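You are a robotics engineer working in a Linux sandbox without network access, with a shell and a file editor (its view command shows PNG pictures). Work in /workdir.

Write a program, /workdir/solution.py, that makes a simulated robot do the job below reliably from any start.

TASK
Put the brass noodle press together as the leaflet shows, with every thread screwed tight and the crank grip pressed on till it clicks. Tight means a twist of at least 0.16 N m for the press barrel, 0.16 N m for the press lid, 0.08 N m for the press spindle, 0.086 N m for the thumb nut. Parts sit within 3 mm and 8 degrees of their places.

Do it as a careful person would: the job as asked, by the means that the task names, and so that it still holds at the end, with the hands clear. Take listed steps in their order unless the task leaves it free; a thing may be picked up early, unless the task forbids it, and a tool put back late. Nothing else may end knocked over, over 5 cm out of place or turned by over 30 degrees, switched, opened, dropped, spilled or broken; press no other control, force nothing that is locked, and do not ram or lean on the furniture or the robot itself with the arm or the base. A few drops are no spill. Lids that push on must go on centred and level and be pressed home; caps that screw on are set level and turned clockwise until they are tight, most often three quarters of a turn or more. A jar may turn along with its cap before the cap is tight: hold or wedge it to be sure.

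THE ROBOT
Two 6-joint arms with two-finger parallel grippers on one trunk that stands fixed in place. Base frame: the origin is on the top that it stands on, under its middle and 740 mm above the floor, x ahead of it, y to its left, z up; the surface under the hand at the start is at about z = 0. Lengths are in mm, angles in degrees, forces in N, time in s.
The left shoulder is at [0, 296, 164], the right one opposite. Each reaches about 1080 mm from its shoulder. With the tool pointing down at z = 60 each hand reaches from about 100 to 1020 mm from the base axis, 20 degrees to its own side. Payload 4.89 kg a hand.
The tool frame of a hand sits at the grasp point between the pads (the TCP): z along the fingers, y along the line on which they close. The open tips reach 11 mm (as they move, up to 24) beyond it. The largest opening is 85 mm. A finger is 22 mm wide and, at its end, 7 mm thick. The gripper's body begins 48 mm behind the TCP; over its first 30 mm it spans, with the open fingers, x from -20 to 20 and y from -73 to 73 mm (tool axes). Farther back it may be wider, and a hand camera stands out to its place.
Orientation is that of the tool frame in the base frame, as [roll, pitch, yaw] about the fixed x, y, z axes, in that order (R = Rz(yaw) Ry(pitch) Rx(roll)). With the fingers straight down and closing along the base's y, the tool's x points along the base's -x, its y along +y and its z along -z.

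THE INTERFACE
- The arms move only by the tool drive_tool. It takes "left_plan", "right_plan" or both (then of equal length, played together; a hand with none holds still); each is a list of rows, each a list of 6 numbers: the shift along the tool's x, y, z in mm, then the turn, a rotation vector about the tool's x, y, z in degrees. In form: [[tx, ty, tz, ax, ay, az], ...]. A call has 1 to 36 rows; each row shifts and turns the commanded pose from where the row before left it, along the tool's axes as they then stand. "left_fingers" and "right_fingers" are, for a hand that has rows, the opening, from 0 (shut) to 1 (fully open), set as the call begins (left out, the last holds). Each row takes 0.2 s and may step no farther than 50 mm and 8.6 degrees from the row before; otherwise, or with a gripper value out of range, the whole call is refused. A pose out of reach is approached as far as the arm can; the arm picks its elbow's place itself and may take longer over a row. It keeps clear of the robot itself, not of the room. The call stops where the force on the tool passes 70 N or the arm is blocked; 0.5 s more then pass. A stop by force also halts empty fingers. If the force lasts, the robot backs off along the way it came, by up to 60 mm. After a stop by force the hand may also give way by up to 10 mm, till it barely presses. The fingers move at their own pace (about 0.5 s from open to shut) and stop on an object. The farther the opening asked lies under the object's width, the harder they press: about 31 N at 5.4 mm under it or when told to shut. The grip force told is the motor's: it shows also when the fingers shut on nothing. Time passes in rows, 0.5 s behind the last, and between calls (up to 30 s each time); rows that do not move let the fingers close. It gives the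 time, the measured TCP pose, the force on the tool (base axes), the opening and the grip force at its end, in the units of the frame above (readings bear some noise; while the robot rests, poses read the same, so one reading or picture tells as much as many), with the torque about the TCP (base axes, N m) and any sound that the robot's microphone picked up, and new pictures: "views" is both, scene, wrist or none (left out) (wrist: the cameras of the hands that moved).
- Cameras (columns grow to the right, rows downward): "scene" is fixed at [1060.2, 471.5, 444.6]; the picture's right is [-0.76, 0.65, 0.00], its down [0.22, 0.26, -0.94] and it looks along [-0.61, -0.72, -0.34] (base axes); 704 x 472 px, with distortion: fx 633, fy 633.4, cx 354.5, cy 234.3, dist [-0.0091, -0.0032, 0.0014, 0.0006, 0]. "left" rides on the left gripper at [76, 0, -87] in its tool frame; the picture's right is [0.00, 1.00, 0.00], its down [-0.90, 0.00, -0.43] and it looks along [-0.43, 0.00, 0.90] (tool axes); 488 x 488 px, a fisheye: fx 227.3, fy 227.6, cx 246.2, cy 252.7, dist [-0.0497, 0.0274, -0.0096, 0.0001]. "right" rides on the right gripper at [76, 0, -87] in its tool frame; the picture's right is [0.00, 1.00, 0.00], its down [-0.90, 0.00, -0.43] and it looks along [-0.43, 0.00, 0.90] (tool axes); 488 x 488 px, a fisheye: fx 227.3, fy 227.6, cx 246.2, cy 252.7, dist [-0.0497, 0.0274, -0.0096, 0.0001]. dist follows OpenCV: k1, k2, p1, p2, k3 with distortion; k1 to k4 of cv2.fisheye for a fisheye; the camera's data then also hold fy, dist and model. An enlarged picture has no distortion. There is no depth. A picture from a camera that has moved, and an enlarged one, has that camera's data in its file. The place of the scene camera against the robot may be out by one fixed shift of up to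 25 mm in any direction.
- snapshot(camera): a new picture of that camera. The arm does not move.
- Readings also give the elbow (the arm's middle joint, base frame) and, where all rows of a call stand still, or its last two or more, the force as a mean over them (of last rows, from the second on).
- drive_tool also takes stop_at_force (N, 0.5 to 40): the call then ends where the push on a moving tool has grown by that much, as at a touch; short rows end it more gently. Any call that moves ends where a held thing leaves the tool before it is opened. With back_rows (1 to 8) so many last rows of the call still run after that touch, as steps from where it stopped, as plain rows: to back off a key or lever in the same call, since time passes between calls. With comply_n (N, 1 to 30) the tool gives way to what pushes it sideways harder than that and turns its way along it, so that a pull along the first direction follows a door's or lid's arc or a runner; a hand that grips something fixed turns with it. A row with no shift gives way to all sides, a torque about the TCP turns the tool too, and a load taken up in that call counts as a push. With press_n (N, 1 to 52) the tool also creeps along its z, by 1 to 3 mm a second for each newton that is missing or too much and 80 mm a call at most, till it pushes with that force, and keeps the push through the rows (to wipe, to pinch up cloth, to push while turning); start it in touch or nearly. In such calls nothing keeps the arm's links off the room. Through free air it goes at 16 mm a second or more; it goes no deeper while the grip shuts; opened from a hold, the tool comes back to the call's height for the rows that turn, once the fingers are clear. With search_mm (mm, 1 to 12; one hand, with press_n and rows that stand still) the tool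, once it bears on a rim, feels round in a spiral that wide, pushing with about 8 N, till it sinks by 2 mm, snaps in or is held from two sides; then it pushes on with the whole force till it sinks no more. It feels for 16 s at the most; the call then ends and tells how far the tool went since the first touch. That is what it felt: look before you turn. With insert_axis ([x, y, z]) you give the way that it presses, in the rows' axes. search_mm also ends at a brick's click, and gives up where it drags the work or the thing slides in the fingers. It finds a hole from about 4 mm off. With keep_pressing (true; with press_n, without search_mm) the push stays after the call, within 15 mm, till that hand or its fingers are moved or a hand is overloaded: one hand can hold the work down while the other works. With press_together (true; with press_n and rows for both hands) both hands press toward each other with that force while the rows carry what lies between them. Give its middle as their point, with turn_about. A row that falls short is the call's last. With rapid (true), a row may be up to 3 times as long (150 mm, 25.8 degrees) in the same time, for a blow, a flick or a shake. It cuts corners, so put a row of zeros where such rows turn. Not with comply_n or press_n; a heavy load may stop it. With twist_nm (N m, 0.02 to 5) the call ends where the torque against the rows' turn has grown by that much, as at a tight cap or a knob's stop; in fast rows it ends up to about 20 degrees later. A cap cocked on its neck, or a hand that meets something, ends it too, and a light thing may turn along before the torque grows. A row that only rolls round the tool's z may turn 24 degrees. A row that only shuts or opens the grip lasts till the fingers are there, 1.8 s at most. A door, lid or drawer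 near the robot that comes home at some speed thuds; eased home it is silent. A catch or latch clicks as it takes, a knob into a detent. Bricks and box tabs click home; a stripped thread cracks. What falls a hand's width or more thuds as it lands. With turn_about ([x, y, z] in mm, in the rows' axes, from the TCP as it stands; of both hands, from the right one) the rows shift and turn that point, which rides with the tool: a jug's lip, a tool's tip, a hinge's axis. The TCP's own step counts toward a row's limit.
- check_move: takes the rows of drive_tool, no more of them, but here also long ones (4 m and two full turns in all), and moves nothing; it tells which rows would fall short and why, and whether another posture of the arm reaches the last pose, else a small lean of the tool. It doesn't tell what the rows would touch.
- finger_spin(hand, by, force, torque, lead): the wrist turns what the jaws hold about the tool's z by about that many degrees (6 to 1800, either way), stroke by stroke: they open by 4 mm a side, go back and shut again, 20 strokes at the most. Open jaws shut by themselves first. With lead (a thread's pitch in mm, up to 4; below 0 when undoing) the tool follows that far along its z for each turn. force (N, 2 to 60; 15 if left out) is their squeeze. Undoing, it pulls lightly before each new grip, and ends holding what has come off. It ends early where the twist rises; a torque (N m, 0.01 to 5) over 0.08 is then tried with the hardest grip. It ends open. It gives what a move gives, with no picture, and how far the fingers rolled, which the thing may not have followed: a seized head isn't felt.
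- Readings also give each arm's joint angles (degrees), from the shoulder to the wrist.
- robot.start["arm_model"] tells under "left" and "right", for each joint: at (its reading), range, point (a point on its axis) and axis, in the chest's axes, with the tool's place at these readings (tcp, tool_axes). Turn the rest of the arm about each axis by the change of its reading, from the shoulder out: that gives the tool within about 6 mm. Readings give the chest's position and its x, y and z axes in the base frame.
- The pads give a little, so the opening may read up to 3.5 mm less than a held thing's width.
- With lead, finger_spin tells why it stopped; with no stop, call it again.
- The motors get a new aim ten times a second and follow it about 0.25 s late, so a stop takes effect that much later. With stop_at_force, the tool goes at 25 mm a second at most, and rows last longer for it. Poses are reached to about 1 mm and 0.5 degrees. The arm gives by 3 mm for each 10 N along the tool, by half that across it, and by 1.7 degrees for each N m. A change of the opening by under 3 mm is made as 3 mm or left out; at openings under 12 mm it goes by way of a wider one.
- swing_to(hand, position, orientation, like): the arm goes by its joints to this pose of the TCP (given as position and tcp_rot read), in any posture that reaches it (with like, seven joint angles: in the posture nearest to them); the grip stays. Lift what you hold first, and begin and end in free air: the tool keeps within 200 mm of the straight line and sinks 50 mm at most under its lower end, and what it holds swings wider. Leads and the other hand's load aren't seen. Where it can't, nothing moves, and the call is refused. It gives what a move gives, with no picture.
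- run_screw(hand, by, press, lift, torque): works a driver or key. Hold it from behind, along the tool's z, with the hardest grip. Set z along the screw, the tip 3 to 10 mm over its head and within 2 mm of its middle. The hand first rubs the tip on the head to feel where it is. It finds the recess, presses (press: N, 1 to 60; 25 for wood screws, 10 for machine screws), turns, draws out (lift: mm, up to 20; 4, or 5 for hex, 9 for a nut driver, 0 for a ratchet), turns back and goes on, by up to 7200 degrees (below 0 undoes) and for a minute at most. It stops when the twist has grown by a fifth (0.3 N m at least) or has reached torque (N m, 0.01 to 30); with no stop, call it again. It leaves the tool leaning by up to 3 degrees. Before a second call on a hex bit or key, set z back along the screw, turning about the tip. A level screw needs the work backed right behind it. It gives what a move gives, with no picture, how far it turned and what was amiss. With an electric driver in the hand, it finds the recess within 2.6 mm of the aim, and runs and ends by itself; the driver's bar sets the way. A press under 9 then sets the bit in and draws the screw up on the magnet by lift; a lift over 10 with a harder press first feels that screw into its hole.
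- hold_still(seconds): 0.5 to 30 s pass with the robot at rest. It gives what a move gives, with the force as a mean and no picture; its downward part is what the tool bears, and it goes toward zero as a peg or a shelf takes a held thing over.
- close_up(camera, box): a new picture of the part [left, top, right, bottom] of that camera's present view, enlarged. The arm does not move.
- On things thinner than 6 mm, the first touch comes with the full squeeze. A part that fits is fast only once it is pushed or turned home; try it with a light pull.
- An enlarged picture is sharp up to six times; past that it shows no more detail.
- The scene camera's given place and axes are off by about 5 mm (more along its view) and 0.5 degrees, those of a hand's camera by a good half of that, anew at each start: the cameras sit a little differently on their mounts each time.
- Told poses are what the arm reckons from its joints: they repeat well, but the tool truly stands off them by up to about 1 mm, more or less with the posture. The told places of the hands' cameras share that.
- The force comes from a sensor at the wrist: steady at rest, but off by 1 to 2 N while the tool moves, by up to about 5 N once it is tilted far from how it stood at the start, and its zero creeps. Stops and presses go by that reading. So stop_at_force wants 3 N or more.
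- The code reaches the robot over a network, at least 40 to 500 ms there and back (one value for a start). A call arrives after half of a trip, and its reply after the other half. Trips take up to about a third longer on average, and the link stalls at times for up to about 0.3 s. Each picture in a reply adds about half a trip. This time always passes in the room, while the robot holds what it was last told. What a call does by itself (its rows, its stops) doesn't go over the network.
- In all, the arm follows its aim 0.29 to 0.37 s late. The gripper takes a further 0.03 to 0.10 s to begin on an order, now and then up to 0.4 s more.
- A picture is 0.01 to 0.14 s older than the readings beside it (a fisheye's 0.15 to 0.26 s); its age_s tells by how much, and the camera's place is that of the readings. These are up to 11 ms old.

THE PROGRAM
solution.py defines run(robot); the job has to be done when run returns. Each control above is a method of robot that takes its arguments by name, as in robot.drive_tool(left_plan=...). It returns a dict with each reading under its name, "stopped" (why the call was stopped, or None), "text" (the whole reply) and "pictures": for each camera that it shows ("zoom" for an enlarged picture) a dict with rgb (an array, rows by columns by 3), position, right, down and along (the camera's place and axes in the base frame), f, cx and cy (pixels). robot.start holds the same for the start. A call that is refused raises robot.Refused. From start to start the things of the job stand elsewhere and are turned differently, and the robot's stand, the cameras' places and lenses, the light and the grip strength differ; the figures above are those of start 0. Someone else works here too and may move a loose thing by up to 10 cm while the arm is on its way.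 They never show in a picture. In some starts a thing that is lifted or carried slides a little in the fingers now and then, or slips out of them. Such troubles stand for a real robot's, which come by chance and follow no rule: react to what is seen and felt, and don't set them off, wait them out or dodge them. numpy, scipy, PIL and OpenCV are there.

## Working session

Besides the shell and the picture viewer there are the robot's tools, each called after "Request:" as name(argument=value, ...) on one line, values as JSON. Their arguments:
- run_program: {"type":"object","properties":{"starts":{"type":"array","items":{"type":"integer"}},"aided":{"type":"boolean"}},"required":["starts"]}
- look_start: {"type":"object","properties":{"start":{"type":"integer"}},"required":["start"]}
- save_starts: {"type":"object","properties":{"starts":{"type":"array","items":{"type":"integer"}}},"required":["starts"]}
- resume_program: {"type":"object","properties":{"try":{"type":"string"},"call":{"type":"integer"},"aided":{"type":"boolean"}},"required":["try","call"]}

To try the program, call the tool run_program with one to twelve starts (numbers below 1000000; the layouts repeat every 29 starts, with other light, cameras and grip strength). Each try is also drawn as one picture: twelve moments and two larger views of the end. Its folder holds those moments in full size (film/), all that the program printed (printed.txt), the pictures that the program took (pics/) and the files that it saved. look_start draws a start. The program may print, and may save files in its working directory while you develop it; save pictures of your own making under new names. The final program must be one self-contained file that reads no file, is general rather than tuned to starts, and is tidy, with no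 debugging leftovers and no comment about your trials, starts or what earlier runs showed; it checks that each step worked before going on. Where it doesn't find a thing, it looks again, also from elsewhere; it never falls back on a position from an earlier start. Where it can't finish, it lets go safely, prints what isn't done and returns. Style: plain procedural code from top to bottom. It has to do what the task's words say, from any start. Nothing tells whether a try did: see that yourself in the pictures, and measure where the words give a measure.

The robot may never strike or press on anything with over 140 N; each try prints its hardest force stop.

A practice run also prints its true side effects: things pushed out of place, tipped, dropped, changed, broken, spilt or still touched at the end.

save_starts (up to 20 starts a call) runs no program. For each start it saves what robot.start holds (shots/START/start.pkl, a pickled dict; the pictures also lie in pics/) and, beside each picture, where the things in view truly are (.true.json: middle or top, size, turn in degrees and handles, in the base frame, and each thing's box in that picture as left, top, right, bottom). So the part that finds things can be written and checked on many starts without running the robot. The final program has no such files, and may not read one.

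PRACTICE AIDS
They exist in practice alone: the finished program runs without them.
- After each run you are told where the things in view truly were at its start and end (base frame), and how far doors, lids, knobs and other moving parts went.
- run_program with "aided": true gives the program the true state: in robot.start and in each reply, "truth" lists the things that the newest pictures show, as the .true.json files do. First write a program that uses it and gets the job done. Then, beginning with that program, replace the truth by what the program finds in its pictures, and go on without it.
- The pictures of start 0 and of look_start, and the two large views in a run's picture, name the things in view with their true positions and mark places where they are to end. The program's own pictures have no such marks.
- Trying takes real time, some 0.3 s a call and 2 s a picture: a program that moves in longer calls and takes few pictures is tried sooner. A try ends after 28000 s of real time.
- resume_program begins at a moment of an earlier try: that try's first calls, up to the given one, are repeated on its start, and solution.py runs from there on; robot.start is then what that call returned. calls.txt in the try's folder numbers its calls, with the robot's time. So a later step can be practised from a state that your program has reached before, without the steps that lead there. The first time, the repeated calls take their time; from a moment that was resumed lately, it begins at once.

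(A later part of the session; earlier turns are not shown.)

```bash
cd /workdir; ls -la . src dev; cat src/a_head.py src/a2_shapes.py
```

```text
.:
total 72
drwxr-xr-x  9 agent agent  4096 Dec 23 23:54 .
drwxr-xr-x 22 root  root   4096 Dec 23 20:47 ..
drwxr-xr-x  2 agent agent  4096 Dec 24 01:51 dev
drwxr-xr-x  2 agent agent  4096 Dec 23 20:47 pics
drwxr-xr-x 45 agent agent  4096 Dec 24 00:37 runs
drwxr-xr-x 32 agent agent  4096 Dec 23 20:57 shots
-rw-r--r--  1 agent agent 35025 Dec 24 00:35 solution.py
drwxr-xr-x  2 agent agent  4096 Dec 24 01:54 src
drwxr-xr-x  3 agent agent  4096 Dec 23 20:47 start0
drwxr-xr-x  2 agent agent  4096 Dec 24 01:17 tmp

dev:
total 156
drwxr-xr-x 2 agent agent 4096 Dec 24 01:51 .
drwxr-xr-x 9 agent agent 4096 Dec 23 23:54 ..
-rw-r--r-- 1 agent agent 2471 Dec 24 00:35 aid.py
-rw-r--r-- 1 agent agent 5214 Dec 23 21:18 base.py
-rw-r--r-- 1 agent agent 1214 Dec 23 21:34 bp.py
-rw-r--r-- 1 agent agent  116 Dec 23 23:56 build_truth.sh
-rw-r--r-- 1 agent agent 6206 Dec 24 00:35 c_truth.py
-rw-r--r-- 1 agent agent 1231 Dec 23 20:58 e1.py
-rw-r--r-- 1 agent agent 1250 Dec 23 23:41 e10.py
-rw-r--r-- 1 agent agent 3035 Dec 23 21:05 e2.py
-rw-r--r-- 1 agent agent  860 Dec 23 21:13 e3.py
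-rw-r--r-- 1 agent agent 1144 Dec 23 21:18 e4.py
-rw-r--r-- 1 agent agent 1241 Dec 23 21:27 e5.py
-rw-r--r-- 1 agent agent 3758 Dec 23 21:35 e6.py
-rw-r--r-- 1 agent agent 1027 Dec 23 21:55 e7.py
-rw-r--r-- 1 agent agent 1142 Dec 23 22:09 e8.py
-rw-r--r-- 1 agent agent 1881 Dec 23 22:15 e9.py
-rw-r--r-- 1 agent agent  240 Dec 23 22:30 layouts.py
-rw-r--r-- 1 agent agent 1406 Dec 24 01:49 lib.py
-rw-r--r-- 1 agent agent 5462 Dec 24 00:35 mock.py
-rw-r--r-- 1 agent agent  671 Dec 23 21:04 mont.py
-rw-r--r-- 1 agent agent  435 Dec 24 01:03 rec.py
-rw-r--r-- 1 agent agent  968 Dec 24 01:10 rz.py
-rw-r--r-- 1 agent agent  724 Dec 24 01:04 sheet.py
-rw-r--r-- 1 agent agent 3166 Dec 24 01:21 t_all.py
-rw-r--r-- 1 agent agent  595 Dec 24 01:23 t_board.py
-rw-r--r-- 1 agent agent 1439 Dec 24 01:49 t_cal.py
-rw-r--r-- 1 agent agent 1754 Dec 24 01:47 t_col.py
-rw-r--r-- 1 agent agent 2796 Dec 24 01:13 t_dim.py
-rw-r--r-- 1 agent agent 2713 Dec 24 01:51 t_fit.py
-rw-r--r-- 1 agent agent 2552 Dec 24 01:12 t_orth.py
-rw-r--r-- 1 agent agent  800 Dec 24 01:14 t_ov.py
-rw-r--r-- 1 agent agent 1247 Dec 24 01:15 t_pin.py
-rw-r--r-- 1 agent agent 1297 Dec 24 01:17 t_rig.py
-rw-r--r-- 1 agent agent  741 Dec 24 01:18 t_rig2.py
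-rw-r--r-- 1 agent agent 1206 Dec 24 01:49 t_ring.py

src:
total 80
drwxr-xr-x 2 agent agent  4096 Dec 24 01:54 .
drwxr-xr-x 9 agent agent  4096 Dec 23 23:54 ..
-rw-r--r-- 1 agent agent  2696 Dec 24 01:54 a2_shapes.py
-rw-r--r-- 1 agent agent  2176 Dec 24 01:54 a_head.py
-rw-r--r-- 1 agent agent 11866 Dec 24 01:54 b_motion.py
-rw-r--r-- 1 agent agent 10726 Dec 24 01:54 c1_fit.py
-rw-r--r-- 1 agent agent  7644 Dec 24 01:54 c2_find.py
-rw-r--r-- 1 agent agent 12265 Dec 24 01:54 c3_see.py
-rw-r--r-- 1 agent agent 13180 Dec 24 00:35 d_job.py
-rw-r--r-- 1 agent agent  1071 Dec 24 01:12 shapes_tmp.py
"""Assemble the brass noodle press with one arm, guided by its hand camera and its wrist sensor.

Lengths are in mm, angles in degrees. A part's place is the middle of its foot (the crank's: of its square hole).
"""
import cv2
import numpy as np
from scipy import ndimage, optimize
from scipy.spatial.transform import Rotation

UP = np.array([0.0, 0.0, 1.0])
BOARD_TOP = 12.0
BOARD_HALF = np.array([360.0, 170.0])
STAND_PLATE = 62.0

ORDER = ['die', 'barrel', 'piston', 'lid', 'spindle', 'crank', 'nut', 'grip']

# width: between the pads; tips, low: height of the finger tips over the foot, upright and tilted;
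# bulk: (radius, top) of each tier.
# Heights of the foot on the press: rim, where it first can touch; stop, where it comes to rest; home, when done.
PARTS = {
    'die': dict(width=46.0, tips=8.0, low=4.0, bulk=[(23, 16)], rim=68.0, stop=62.0, home=62.0),
    'barrel': dict(width=54.0, tips=62.0, low=62.0, bulk=[(32, 7), (27.5, 85)], rim=78.0, stop=67.3, home=62.0,
                   pitch=2.0, turns=2.5, twist=0.27),
    'piston': dict(width=16.0, tips=50.0, low=42.0, bulk=[(23, 12), (8, 60.5)], rim=147.0, stop=78.0, home=78.0),
    'lid': dict(width=31.0, tips=17.0, low=16.5, bulk=[(30, 14), (16, 28)], rim=147.0, stop=143.3, home=137.4,
                pitch=2.0, turns=3.0, twist=0.27),
    'spindle': dict(width=25.5, tips=30.0, low=29.0, bulk=[(13, 39.5), (6, 60)], rim=165.0, stop=149.0, home=139.6,
                    pitch=1.5, turns=6.0, twist=0.20),
    'crank': dict(width=18.0, tips=2.5, low=2.5, bulk=[(10, 9)], rim=199.5, stop=179.0, home=179.0),
    'nut': dict(width=25.5, tips=7.0, low=4.0, bulk=[(13, 16)], rim=199.5, stop=194.0, home=187.6,
                pitch=1.0, turns=6.0, twist=0.16),
    'grip': dict(width=22.6, tips=22.0, low=20.0, bulk=[(11.5, 40)], rim=210.0, stop=188.9, home=188.0),
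}
CRANK_ARM = 64.0
CRANK_REST = 20.0

state = {}      # the newest readings
aim = {}        # the commanded pose of each hand
world = {}      # what has been found: hand, board, leaflet, camera correction
places = {}     # name: (foot, axes) of the stand and of each part, as last seen
fitted = []     # the parts that are on the press



def frame_lines(x0, x1, half, z):
    corners = [(x0, -half, z), (x1, -half, z), (x1, half, z), (x0, half, z)]
    return list(zip(corners, corners[1:] + corners[:1]))


# profile: (radius, height) corners of the turned body, which may stand off at axis; rings, flanks, lines: its edges.
SHAPES = {
    'stand': dict(profile=[(42, 58), (42, 62), (27, 62), (27, 68), (23.6, 68), (23.6, 62), (18.7, 62), (18.7, 58)],
                  rings=[(42, 62), (18.7, 62)]),
    'die': dict(tint=[0.2, 0.15, 0], pivot=[0, 0, 12], profile=[(23, 0), (23, 16), (20.5, 16), (20.5, 3)], rings=[(23, 16), (20.5, 16), (20.4, 3.2), (1, 3.2)]),
    'barrel': dict(tint=[0.44, -0.75, -1], pivot=[0, 0, 73], profile=[(32, 0), (32, 9), (27, 9), (27, 85), (24.5, 85), (23.5, 83.3), (23.5, 0)],
                   rings=[(27, 85), (24.5, 85), (23.5, 83.3), (32, 9)], flanks=[((27, 9), (27, 85))]),
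    'piston': dict(wobble=3, tint=[0.2, 0.11, 0.7], pivot=[0, 0, 55], profile=[(22, 0), (23, 1.5), (23, 12), (8, 12), (8, 60.5)], rings=[(23, 12), (8, 60.5), (23, 1.5)],
                   flanks=[((8, 12), (8, 60.5))]),
    'lid': dict(tint=[0.33, -0.36, 0.45], pivot=[0, 0, 22], profile=[(30, 0), (30, 14), (15.7, 14), (15.7, 28), (6.3, 28), (5.3, 26.4), (5.3, 10)],
                rings=[(30, 14), (6.3, 28), (5.3, 26.4)]),
    'spindle': dict(wobble=3, tint=[0.22, 0.1, 0.3], pivot=[0, 0, 35], profile=[(5, 0), (5, 26.4), (12.9, 26.4), (12.9, 39.4), (4.1, 39.4), (4.1, 47), (3, 48.3), (3, 59),
                             (2, 60)], rings=[(12.9, 39.4), (2, 60), (12.9, 26.4)],
                    flanks=[((3, 49), (3, 59)), ((5, 2), (5, 26))]),
    'crank': dict(sure=0.6, tint=[0.24, 0.06, 0.3], pivot=[10, 0, 6], axis=[64, 0, 9], profile=[(3.5, 0), (3.5, 20), (2.5, 22)], rings=[(2.5, 22)],
                  flanks=[((3.5, 0), (3.5, 20))], lines=frame_lines(-11, 73.2, 8.85, 9) + frame_lines(-4.35, 4.3, 4.45, 9)),
    'nut': dict(tint=[0.38, -0.42, 0.25], pivot=[0, 0, 11], profile=[(8, 0), (8, 5), (12.85, 5), (12.85, 16), (3.3, 16), (3.3, 0)],
                rings=[(12.85, 16), (3.3, 16), (12.85, 5)]),
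    'grip': dict(wobble=3, tint=[1.1, -0.08, -0.6], pivot=[0, 0, 32], profile=[(10, 0), (10, 22), (11.6, 32), (7, 40)], rings=[(11.6, 32), (7, 40), (10, 0)],
                 flanks=[((10, 0), (10, 22)), ((10, 22), (11.6, 32)), ((11.6, 32), (7, 40))]),
}
SHAPES['square'] = dict(profile=SHAPES['spindle']['profile'], lines=frame_lines(-4.08, 4.08, 4.08, 39.5)
                        + frame_lines(-4.08, 4.08, 4.08, 47) + frame_lines(-3, 3, 3, 48.3))
SHAPES['pin'] = dict(SHAPES['crank'], lines=frame_lines(40, 72.8, 8.85, 9)[:3])
SHAPES['stem'] = dict(rings=[(8, 60.5)], pivot=[0, 0, 60])
FAINT = 0.04
```

```bash
cd /workdir; cat src/b_motion.py
```

```text
# ---------------------------------------------------------------- moving

def read(reply):
    state.update(reply)
    world['clicked'] = world.get('clicked') or 'snap' in reply['text'] or 'click' in reply['text']
    return reply


def reading(name):
    return state[world['hand'] + '_' + name]


def measured(hand=None):
    hand = hand or world['hand']
    turn = Rotation.from_euler('xyz', state[hand + '_tcp_rot'], degrees=True)
    return np.array(state[hand + '_position'], float), turn.as_matrix()


def level(yaw):
    return np.array([np.cos(np.radians(yaw)), np.sin(np.radians(yaw)), 0.0])


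def spun(yaw):
    return np.column_stack([level(yaw), level(yaw + 90), UP])


def yaw_of(axes):
    return np.degrees(np.arctan2(axes[1, 0], axes[0, 0]))


def lean_of(axes):
    return np.degrees(np.arccos(np.clip(axes[2, 2], -1, 1)))


def wrap(angle, period=360.0):
    return (angle + period / 2) % period - period / 2


def facing(yaw, tilt=0.0):
    """Tool axes with the fingers down and closing level; a tilt leans the wrist toward the yaw."""
    c, s = np.cos(np.radians(tilt)), np.sin(np.radians(tilt))
    return spun(yaw) @ np.array([[-c, 0, -s], [0, 1, 0], [s, 0, -c]])


def side_of(hand):
    return 1 if hand == 'right' else -1


def angles_of(hand=None):
    """Yaw and tilt of the commanded pose, the yaw counted as the wrist is wound."""
    hand = hand or world['hand']
    axes, joints = aim[hand][1], state[hand + '_joint angles']
    wound = side_of(hand) * (joints[0] - joints[6])
    yaw = np.degrees(np.arctan2(-axes[0, 1], axes[1, 1]))
    return wound + wrap(yaw - wound), np.degrees(np.arcsin(axes[2, 0]))


def tip_reach(opening):
    """How far the finger tips stand out beyond the TCP."""
    return float(np.interp(opening, [0, 10, 25, 40, 55, 70, 85], [24, 24.2, 23.8, 22.4, 19.8, 16.2, 10.9]))


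def follow(robot, poses, opening=None, hand=None, **options):
    """Drive through these poses, as a rule one row each. Gives False if a call was stopped."""
    hand = hand or world['hand']
    rows, (place, axes) = [], aim[hand]
    for next_place, next_axes in poses:
        turn = Rotation.from_matrix(axes.T @ next_axes).as_rotvec(degrees=True)
        shift = axes.T @ (next_place - place)
        only_rolls = np.abs(turn[:2]).max() < 4e-4 and np.linalg.norm(shift) < 0.95
        count = int(np.linalg.norm(turn) / (24.0 if only_rolls else 8.5)) + 1
        for _ in range(count):
            row = np.r_[axes.T @ (next_place - place), turn] / count
            rows.append([round(float(v), 3) + 0.0 for v in row])
            axes = axes @ Rotation.from_rotvec(turn / count, degrees=True).as_matrix()
        place, axes = next_place, next_axes
    if opening is not None:
        options[hand + '_fingers'] = float(np.clip(opening / 85, 0, 1))
    for first in range(0, len(rows), 36):
        reply = read(robot.drive_tool(**{hand + '_plan': rows[first:first + 36]}, **options))
        if reply['stopped']:
            break
    now = measured(hand)
    astray = np.linalg.norm(now[0] - place) > 4.0
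    aim[hand] = now if reply['stopped'] or 'press_n' in options or astray else (place, axes)
    return not reply['stopped']


def line(start, end, step):
    """Poses on the straight way between two (place, yaw, tilt). An upright hand does the rest of a long roll last."""
    start, end = np.r_[start[0], start[1:]], np.r_[end[0], end[1:]]
    length, roll = np.linalg.norm((end - start)[:3]), end[3] - start[3]
    if start[4] == end[4] == 0:
        count = int(np.ceil(length / step))
        corner = np.r_[end[:3], start[3] + np.clip(roll, -8.4 * count, 8.4 * count), 0.0]
        legs = [(start, corner, count), (corner, end, int(np.ceil(abs(end[3] - corner[3]) / 23.9 - 1e-6)))]
    else:
        legs = [(start, end, int(np.ceil(max(length / step, np.hypot(roll, end[4] - start[4]) / 8.4))))]
    way = [a + (b - a) * (i + 1) / count for a, b, count in legs for i in range(count)]
    return [(w[:3], facing(w[3], w[4])) for w in way]


def stance(hand=None):
    """The commanded pose as (place, yaw, tilt)."""
    yaw, tilt = angles_of(hand)
    return aim[hand or world['hand']][0], yaw, tilt if abs(tilt) > 1 else 0.0


def move(robot, place, yaw, tilt=0.0, step=40.0, rest=0, hand=None, **options):
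    """Go straight to a pose and stand still there for some rows."""
    end = (np.array(place, float), yaw, tilt)
    poses = line(stance(hand), end, step)[:-1] + [(end[0], facing(yaw, tilt))] * (1 + rest)
    return follow(robot, poses, hand=hand, **options)


def straight(start, end, step):
    count = max(1, int(np.ceil(np.linalg.norm(end - start) / step)))
    return [start + (end - start) * (i + 1) / count for i in range(count)]


def shift(robot, place, step=40.0, rest=0, **options):
    """Go straight to a place without turning."""
    start, axes = aim[world['hand']]
    return follow(robot, [(p, axes) for p in straight(start, place, step) + [place] * rest], **options)


def rise(robot, height, **options):
    return shift(robot, aim[world['hand']][0] + height * UP, **options)


def rise_to(robot, height, **options):
    if aim[world['hand']][0][2] < height - 1:
        rise(robot, height - aim[world['hand']][0][2], **options)


def set_fingers(robot, opening):
    follow(robot, [aim[world['hand']]], opening)
    return reading('width')


# ---------------------------------------------------------------- keeping clear

def heading_of(wrist, hand=None):
    """Direction of the arm's plane with the middle of the wrist there."""
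    hand = hand or world['hand']
    d = wrist - world['base'][hand]
    offset = np.arcsin(min(1.0, 134 / np.hypot(d[0], d[1])))
    return np.degrees(np.arctan2(d[1], d[0]) - side_of(hand) * offset)


def hand_balls(opening):
    """Balls (x, y, z, radius) in the tool frame that cover the fingers, the gripper and its camera."""
    half, tip = opening / 2, tip_reach(opening)
    balls = [(0, 0, -75, 32), (76, 0, -92, 28), (45, 0, -112, 22), (-45, 0, -100, 30)]
    balls += [(0, 0, z, 45) for z in (-115, -160, -205)]
    for s in (-1, 1):
        balls += [(x, s * (half + 3.5), tip - 3.5, 3.5) for x in (-7.5, 0, 7.5)]
        balls += [(x, s * (half + 7), tip - z, 7) for x in (-4.5, 4.5) for z in (13, 24, 35)]
        balls += [(x, s * (half + 10), tip - 52, 12) for x in (-9, 9)]
        balls += [(0, s * min(half + 18, 52), tip - 70, 21)]
    return np.array(balls, float)


def arm_balls(place, axes):
    """Balls that cover the arm from the shoulder to the wrist, its heading, and the reach it has to spare."""
    hand = world['hand']
    base, wrist = world['base'][hand], place - 242 * axes[:, 2]
    heading = heading_of(wrist)
    ahead, left = level(heading), level(heading + 90)
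    inward = side_of(hand) * left
    link = np.cross(axes[:, 2], left)
    knee = wrist - 100 * link / np.linalg.norm(link)
    out, up = (knee - base) @ ahead, (knee - base)[2]
    span = np.hypot(out, up)
    lift = np.arctan2(up, out) + np.arccos(np.clip((425 ** 2 + span ** 2 - 392 ** 2) / (850 * span), -1, 1))
    upper = np.cos(lift) * ahead + np.sin(lift) * UP
    elbow, end = base + 425 * upper + 7 * inward, knee - 127 * inward
    balls = [(*(base + 138 * inward + s * upper), 54 if s < 100 else 45) for s in range(0, 425, 15)]
    for a, b, count in ((elbow, end, 10), (end, knee, 4), (knee, wrist, 3)):
        balls += [(*(a + s * (b - a)), 52) for s in np.linspace(0, 1, count)]
    return np.array(balls), heading, 817 - span


def leaflet_points(middle, yaw):
    """Points on the leaflet's leaning face and on the strut behind it."""
    face = [(x, -94 + 148 * t, 5 + 258 * t) for x in np.linspace(-210, 210, 29) for t in np.linspace(0, 1, 16)]
    strut = [(x, 92 - 72 * t, 200 * t) for x in np.linspace(-120, 120, 9) for t in np.linspace(0.4, 1, 9)]
    return middle + np.array(face + strut) @ spun(yaw).T


def leaflet_gap(place, axes, hand_shape):
    """Room left between the leaflet and the arm, its shoulder drum and the hand."""
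    if 'leaflet' not in world:
        return 100.0
    points, hand = world['leaflet'], world['hand']
    balls, heading, _ = arm_balls(place, axes)
    big = hand_shape[hand_shape[:, 3] > 15]
    balls = np.vstack([balls, np.c_[place + big[:, :3] @ axes.T, big[:, 3]]])
    gap = (np.linalg.norm(points[:, None] - balls[:, :3], axis=2) - balls[:, 3]).min()
    d = (points - world['base'][hand]) @ spun(heading)
    radial, axial = np.hypot(d[:, 0], d[:, 2]) - 62, side_of(hand) * d[:, 1] - 208
    drum = np.where((radial > 0) & (axial > 0), np.hypot(radial, axial), np.maximum(radial, axial))
    return min(gap, drum.min())


def fixtures():
    """Posts (x, y, radius, top) that cover the stand and the wooden holders of the board."""
    middle, yaw = world['board']
    posts = [(x, y - 10, 24, 28) for x in (-53, 0, 53) for y in (-53, 0, 53)]
    posts += [(130, 70, 22, 40), (280, 10, 4, 34), (220, 20, 4, 30)]
    posts += [(x, y, 6, 20) for x in (173, 223) for y in (-92, -80, -68)]
    posts = np.array(posts, float)
    posts[:, :2] = middle[:2] + posts[:, :2] @ spun(yaw)[:2, :2].T
    return np.vstack([posts, [*places['stand'][0][:2], 43, 68]])


def balls_of(name, pose):
    """Balls (x, y, z, radius) that cover a part."""
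    if name == 'crank':
        balls = [(x, y, 4.5, 5.5) for x in np.linspace(-7, 69, 9) for y in (-4.5, 4.5)] + [(CRANK_ARM, 0, 27, 4)]
    else:
        balls, bottom = [], 0.0
        for radius, top in PARTS[name]['bulk']:
            size = min(radius, 6.0)
            heights = np.linspace(bottom + size, max(top - size, bottom + size), 1 + int((top - bottom) / 10))
            balls += [(*((radius - size) * level(a))[:2], z, size) for z in heights for a in range(0, 360, 45)]
            bottom = top
    balls = np.array(balls)
    return np.c_[pose[0] + balls[:, :3] @ pose[1].T, balls[:, 3]]


def posts_of(name):
    foot, axes = places[name]
    if name == 'crank' or lean_of(axes) > 5:
        return [(x, y, radius, z + radius) for x, y, z, radius in balls_of(name, places[name])]
    return [(foot[0], foot[1], radius, foot[2] + top) for radius, top in PARTS[name]['bulk']]


def obstacles(skip=None):
    posts = [post for name in ORDER if name in places and name != skip for post in posts_of(name)]
    return np.vstack([fixtures(), np.reshape(posts, (-1, 4))])


def post_gaps(balls, posts):
    """Room between each ball and each post."""
    beside = np.linalg.norm(balls[:, None, :2] - posts[:, :2], axis=2) - posts[:, 2]
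    above = balls[:, 2:3] - posts[:, 3]
    return np.where((beside > 0) & (above > 0), np.hypot(beside, above), np.maximum(beside, above)) - balls[:, 3:]


def travel(robot, place, yaw, tilt=0.0, held=None, rest=0, **options):
    """Go up, over and down to a pose, no higher than it takes to pass over everything."""
    start, end = stance(), (np.array(place, float), yaw, tilt)
    posts = obstacles(held and held['name'])
    shape = hand_balls(max(reading('width'), options.get('opening') or 0))
    if held:
        shape = np.vstack([shape, balls_of(held['name'], held['pose'])])
    floor, step = 0.0, 30.0 if held else 40.0
    way = [(start[0], facing(*start[1:]))] + line(start, end, step)
    for point, axes in way + [((a[0] + b[0]) / 2, a[1]) for a, b in zip(way, way[1:])]:
        balls = np.c_[point + shape[:, :3] @ axes.T, shape[:, 3]]
        near = np.linalg.norm(balls[:, None, :2] - posts[:, :2], axis=2) < posts[:, 2] + balls[:, 3:] + 10
        tops = np.where(near, posts[:, 3], BOARD_TOP).max(axis=1)
        floor = max(floor, point[2] + (tops + 8 - balls[:, 2] + balls[:, 3]).max())
    above = [(np.r_[p[:2], max(p[2], floor)], *angles) for p, *angles in (start, end)]
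    poses = line(start, above[0], step) + line(above[0], above[1], step) + line(above[1], end, step)
    return follow(robot, poses[:-1] + [(end[0], facing(yaw, tilt))] * (1 + rest), **options)
```

```bash
cd /workdir; cat src/d_job.py
```

```text
# ---------------------------------------------------------------- taking a part

def grasp_point(name, tilt):
    """Where the part's foot is to lie in the tool frame."""
    part = PARTS[name]
    tips = part['tips'] if tilt == 0 else part['low']
    pinch = np.array([-min(8.0, 0.3 * tilt), 0, tip_reach(part['width'])])
    along = np.array([10.0, 0, 0]) if name == 'crank' else 0
    return pinch + along - tips * facing(0, tilt)[2]


def grasp_choices(name, foot, tilts):
    """Ways to take a part standing there, as (cost, yaw, tilt, opening, room from the leaflet), the best first."""
    part, posts, choices = PARTS[name], obstacles(name), []
    for tilt in tilts:
        around = heading_of(foot + 120 * np.sin(np.radians(tilt)) * level(90 * side_of(world['hand'])))
        yaws = around + np.arange(-150, 151, 15.0)
        if name == 'crank':
            yaws = [around + wrap(places[name][1] - around)]
        for yaw in yaws:
            axes = facing(yaw, tilt)
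            place = foot - axes @ grasp_point(name, tilt)
            arm, heading, spare = arm_balls(place, axes)
            eye = place + axes @ [76, 0, -87] + 40 * UP
            sight = np.array([(*(eye + s * (foot + 10 * UP - eye)), 6) for s in np.linspace(0.2, 0.85, 8)])
            hidden = post_gaps(sight, posts).min() < 0
            room = leaflet_gap(place, axes, hand_balls(85))
            cost = (0.2 * tilt + 15 * (tilt > 0) + 0.01 * abs(yaw - heading) + 6 * hidden + 2 * max(0, 10 - room)
                    + 10 * max(0, 15 - spare) + 10 * max(0, 15 - post_gaps(arm, posts).min()))
            for margin in (8.0, 5.0, 3.0):
                opening = part['width'] + 2 * margin
                shape = hand_balls(opening)
                gap = post_gaps(np.c_[place + shape[:, :3] @ axes.T, shape[:, 3]], posts).min()
                tight = 0.3 * max(0, 15 - gap) + 8 * max(0, 4 - gap) + 1.5 * (8 - margin)
                choices.append((cost + tight, yaw, tilt, opening, room))
    return sorted(choices)


def best_grasp(name):
    choices = grasp_choices(name, places[name][0], [0])
    if choices[0][0] > 15 and name != 'crank':
        choices = sorted(choices + grasp_choices(name, places[name][0], [15, 25, 35, 45]))
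    return choices[0][1:4]


def pick(robot, name):
    """Look at the part from close by and take it. Gives how it lies in the hand, or None."""
    part = PARTS[name]
    yaw, tilt, opening = best_grasp(name)
    axes, local = facing(yaw, tilt), grasp_point(name, tilt)
    hover = (part['bulk'][-1][1] - part['tips'] + 25) * UP
    travel(robot, places[name][0] - axes @ local + hover, yaw, tilt, opening=opening, rest=1, stop_at_force=None)
    expected = places[name][0]
    if not see_loose(robot, name):
        places.pop(name)
        return None
    if np.linalg.norm(places[name][0] - expected) > 10:
        return None
    if name == 'crank':
        yaw += wrap(places[name][1] - yaw)
        axes = facing(yaw)
    target = places[name][0] - axes @ local
    move(robot, target + hover - 15 * UP, yaw, tilt)
    reached = move(robot, target, step=5, rest=1, stop_at_force=5)
    if not (reached and see_between(robot, name)):
        move(robot, target + hover, step=15)
        return None
    if abs(set_fingers(robot, 0) - part['width']) > 4:
        set_fingers(robot, opening)
        move(robot, target + hover, step=15)
        return None
    return see_taken(robot, name, tilt)


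def free_spot(name):
    """The nearest free place on the board where the part can be taken from straight above."""
    middle, yaw = world['board']
    radius = PARTS[name]['bulk'][0][0]
    grid = np.array([(x, y, BOARD_TOP) for x in np.arange(-320, 321, 20) for y in np.arange(-130, 131, 20)])
    spots = np.r_[middle[:2], 0] + grid @ spun(yaw).T
    gaps = post_gaps(np.c_[spots, np.full(len(spots), radius)], obstacles(name)).min(axis=1)
    costs = []
    for spot, gap in zip(spots[gaps > 10], gaps[gaps > 10]):
        axes = facing(heading_of(spot) + 90 * side_of(world['hand']))
        place = spot - axes @ grasp_point(name, 0)
        room = leaflet_gap(place, axes, hand_balls(85))
        far = max(0, 40 - arm_balls(place, axes)[2])
        costs.append(np.linalg.norm(spot - places[name][0]) + 30 * max(0, 14 - room) + 8 * max(0, 40 - gap) + 30 * far)
    return spots[gaps > 10][np.argmin(costs)]


def put_down(robot, held, spot, yaw):
    """Stand the held part on the board."""
    name, tilt = held['name'], held['tilt']
    target = spot - facing(yaw, tilt) @ held['foot']
    if travel(robot, target + 12 * UP, yaw, tilt, held):
        move(robot, target - 3 * UP, step=2, stop_at_force=3)
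        rise(robot, 0.8)
    set_fingers(robot, PARTS[name]['width'] + 12)
    places[name] = (spot, yaw)
    rise(robot, PARTS[name]['bulk'][-1][1] - PARTS[name]['tips'] + 25, step=15)


# ---------------------------------------------------------------- setting it on the press

def holding(name):
    return abs(reading('width') - PARTS[name]['width']) < 4 and reading('gripper_force') > 5


def foot_of(held):
    place, axes = measured()
    return place + axes @ held['foot']


def start_yaw(name):
    """The hand's yaw for setting the part on."""
    heading = heading_of(world['target'])
    if name == 'crank':
        wanted = world['square'] + 90 * np.round((world['board'][1] - world['square']) / 90)
        return heading + wrap(wanted - heading)
    return heading + (150 if 'pitch' in PARTS[name] else 0)


def carry(robot, held, yaw):
    """Bring the held part over its seat: low across the board, then up beside the press."""
    name = held['name']
    target = np.r_[world['target'][:2], PARTS[name]['rim'] + 12] - facing(yaw, held['tilt']) @ held['foot']
    start = aim[world['hand']][0]
    away = np.linalg.norm((start - target)[:2])
    if away > 200:
        beside = np.r_[target[:2] + (start - target)[:2] * 160 / away, start[2] + 10]
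        posts = obstacles(name)
        near = np.linalg.norm(posts[:, :2] - beside[:2], axis=1) < posts[:, 2] + 70
        beside[2] += max(posts[near, 3], default=BOARD_TOP) - places[name][0][2]
        if not travel(robot, beside, angles_of()[0], held['tilt'], held):
            return False
    return travel(robot, target, yaw, held['tilt'], held, rest=1) and holding(name)


def insert(robot, held, yaw):
    """Lower the part into its seat, feeling for it where it lands on a rim."""
    part, hand = PARTS[held['name']], world['hand']
    axes = facing(yaw, held['tilt'])
    down = [float(v) for v in -axes[2]]
    above = np.r_[world['target'][:2], part['rim'] + 3.5]
    move(robot, above - axes @ held['foot'], yaw, held['tilt'], step=5, rest=1)
    miss = foot_of(held) - above
    level_at = [aim[hand][0] - np.r_[0.7 * miss[:2], miss[2]] + (z - above[2]) * UP
                for z in (part['rim'] - 4, part['stop'] + 5, part['stop'] - 2)]
    poses, start = [], stance()
    for place, step in zip(level_at, (1.5, 4.0, 1.2)):
        if place[2] < start[0][2] and place[2] >= level_at[2][2]:
            poses += line(start, (place, *start[1:]), step)
            start = (place, *start[1:])
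    follow(robot, poses, stop_at_force=4)
    for options in (dict(press_n=7), dict(press_n=8, search_mm=3)):
        if foot_of(held)[2] < part['stop'] + 1.2 or not holding(held['name']):
            break
        follow(robot, [aim[hand]] * 5, insert_axis=down, **options)
        if part['stop'] + 3 < foot_of(held)[2] < part['rim'] - 3:
            move(robot, aim[hand][0] + (part['stop'] - 2 - foot_of(held)[2]) * UP, step=2, stop_at_force=5)
    return holding(held['name']) and foot_of(held)[2] < part['stop'] + 1.5


def turn_down(robot, held, angle, step, pitch, **options):
    """Turn the held part clockwise about its own axis, following its thread. Gives the angle turned."""
    place, yaw, tilt = stance()
    foot = place + facing(yaw, tilt) @ held['foot']
    if tilt or abs(held['foot'][0]) > 2:
        step = min(step, 8.4)
    count = int(np.ceil(abs(angle) / step))
    poses = []
    for turned in np.arange(1, count + 1) * angle / count:
        axes = facing(yaw - turned, tilt)
        poses.append((foot - axes @ held['foot'] - pitch * turned / 360 * UP, axes))
    free = follow(robot, poses, **options)
    return yaw - angles_of()[0], free


def regrip(robot, held):
    """Let go, wind the wrist back and take the part again from straight above."""
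    name, part = held['name'], PARTS[held['name']]
    height = max(foot_of(held)[2], part['home'])
    set_fingers(robot, part['width'] + 9)
    foot, yaw = np.r_[world['target'][:2], height], heading_of(world['target']) + 150
    move(robot, foot - facing(yaw) @ grasp_point(name, 0), yaw)
    zero = reading('wrist_torque')[2]
    set_fingers(robot, 0)
    place, axes = measured()
    return dict(name=name, tilt=0.0, foot=np.array([0, 0, place[2] - height]), zero=zero)


def screw_home(robot, held):
    """Screw the part down stroke by stroke, then tighten it in small steps, reading the twist at rest."""
    name, part = held['name'], PARTS[held['name']]
    total, turned, seated = 360 * part['turns'], 0.0, False
    held['zero'] = 0.0
    for _ in range(int(total / 280) + 7):
        room = angles_of()[0] - heading_of(world['target']) + 150
        if turned < total - 100:
            angle = min(room if held['tilt'] == 0 else 90, total - 70 - turned)
            done, free = turn_down(robot, held, angle, 23.9, part['pitch'], twist_nm=0.1)
            turned, room, seated = turned + done, room - done, not free
        if not seated and turned >= total - 100 and room > 20 and held['tilt'] == 0:
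            done, free = turn_down(robot, held, room, 5.0, part['pitch'], twist_nm=0.08)
            turned, room, seated = turned + done, room - done, not free
        log('stroke', name, round(turned), seated, foot_of(held).round(1), reading('wrist_force'), reading('wrist_torque')[2], reading('width'))
        if seated and foot_of(held)[2] > part['home'] + 1.5:
            seated = False
        while seated and room > -10:
            done, _ = turn_down(robot, held, 2.0, 2.0, part['pitch'])
            turned, room = turned + done, room - done
            log('  creep', round(turned), reading('wrist_torque')[2], held['zero'])
            if reading('wrist_torque')[2] - held['zero'] >= part['twist']:
                return True
        if not holding(name):
            return False
        held.update(regrip(robot, held))
        seated = False
    return False


def let_go(robot, name):
    """Open the fingers and draw them up off the part."""
    part = PARTS[name]
    set_fingers(robot, part['width'] + (4 if name == 'piston' else 10))
    top = part['home'] + part['bulk'][-1][1] if name != 'crank' else PARTS['grip']['rim']
    place = aim[world['hand']][0]
    move(robot, np.r_[place[:2], max(top, 150.0 * (name == 'piston')) + 50], step=10)


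def press_grip(robot):
    """Push the grip home with the shut finger tips."""
    top = PARTS['grip']['stop'] + 40
    move(robot, np.r_[world['target'][:2], top + tip_reach(0) + 12], opening=0, rest=3)
    rise(robot, -16, step=2, stop_at_force=4)
    follow(robot, [aim[world['hand']]] * 10, press_n=27)
    clicked = 'snap' in state['text'] or 'click' in state['text']
    rise(robot, 30, step=15)
    return clicked


def fit_part(robot, name):
    """Fetch one part and fit it, starting over where a step didn't work."""
    for _ in range(8):
        if name not in places and not search(robot, name):
            return False
        held = pick(robot, name)
        if held is None:
            continue
        if held['tilt'] > 0:
            put_down(robot, held, free_spot(name), angles_of()[0])
            continue
        yaw = start_yaw(name)
        if not (carry(robot, held, yaw) and see_held(robot, held)):
            log('LOST', name, state['stopped'], state['text'][-300:])
            if not holding(name):
                places.pop(name)
                continue
        if not insert(robot, held, yaw):
            log('NOT IN', name, foot_of(held).round(1))
            if holding(name):
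                rise(robot, PARTS[name]['rim'] + 15 - foot_of(held)[2], step=10)
                put_down(robot, held, free_spot(name), yaw)
            else:
                places.pop(name)
            continue
        log('in', name, foot_of(held).round(1), reading('wrist_force'))
        tight = screw_home(robot, held) if 'pitch' in PARTS[name] else True
        let_go(robot, name)
        places[name] = (np.r_[world['target'][:2], PARTS[name]['home']], yaw)
        if name == 'grip':
            tight = press_grip(robot)
        log('tight', name, tight)
        fitted.append(name)
        return see_fitted(robot, name)
    return False


def run(robot):
    read(robot.start)
    for hand in ('left', 'right'):
        aim[hand] = measured(hand)
    world['base'] = {hand: np.array(state['chest position']) + state['arm_model'][hand]['point'][0]
                     for hand in ('left', 'right')}
    if not look_around(robot):
        return
    for name in ORDER:
        if not fit_part(robot, name):
            print('not done:', name)
            break
```

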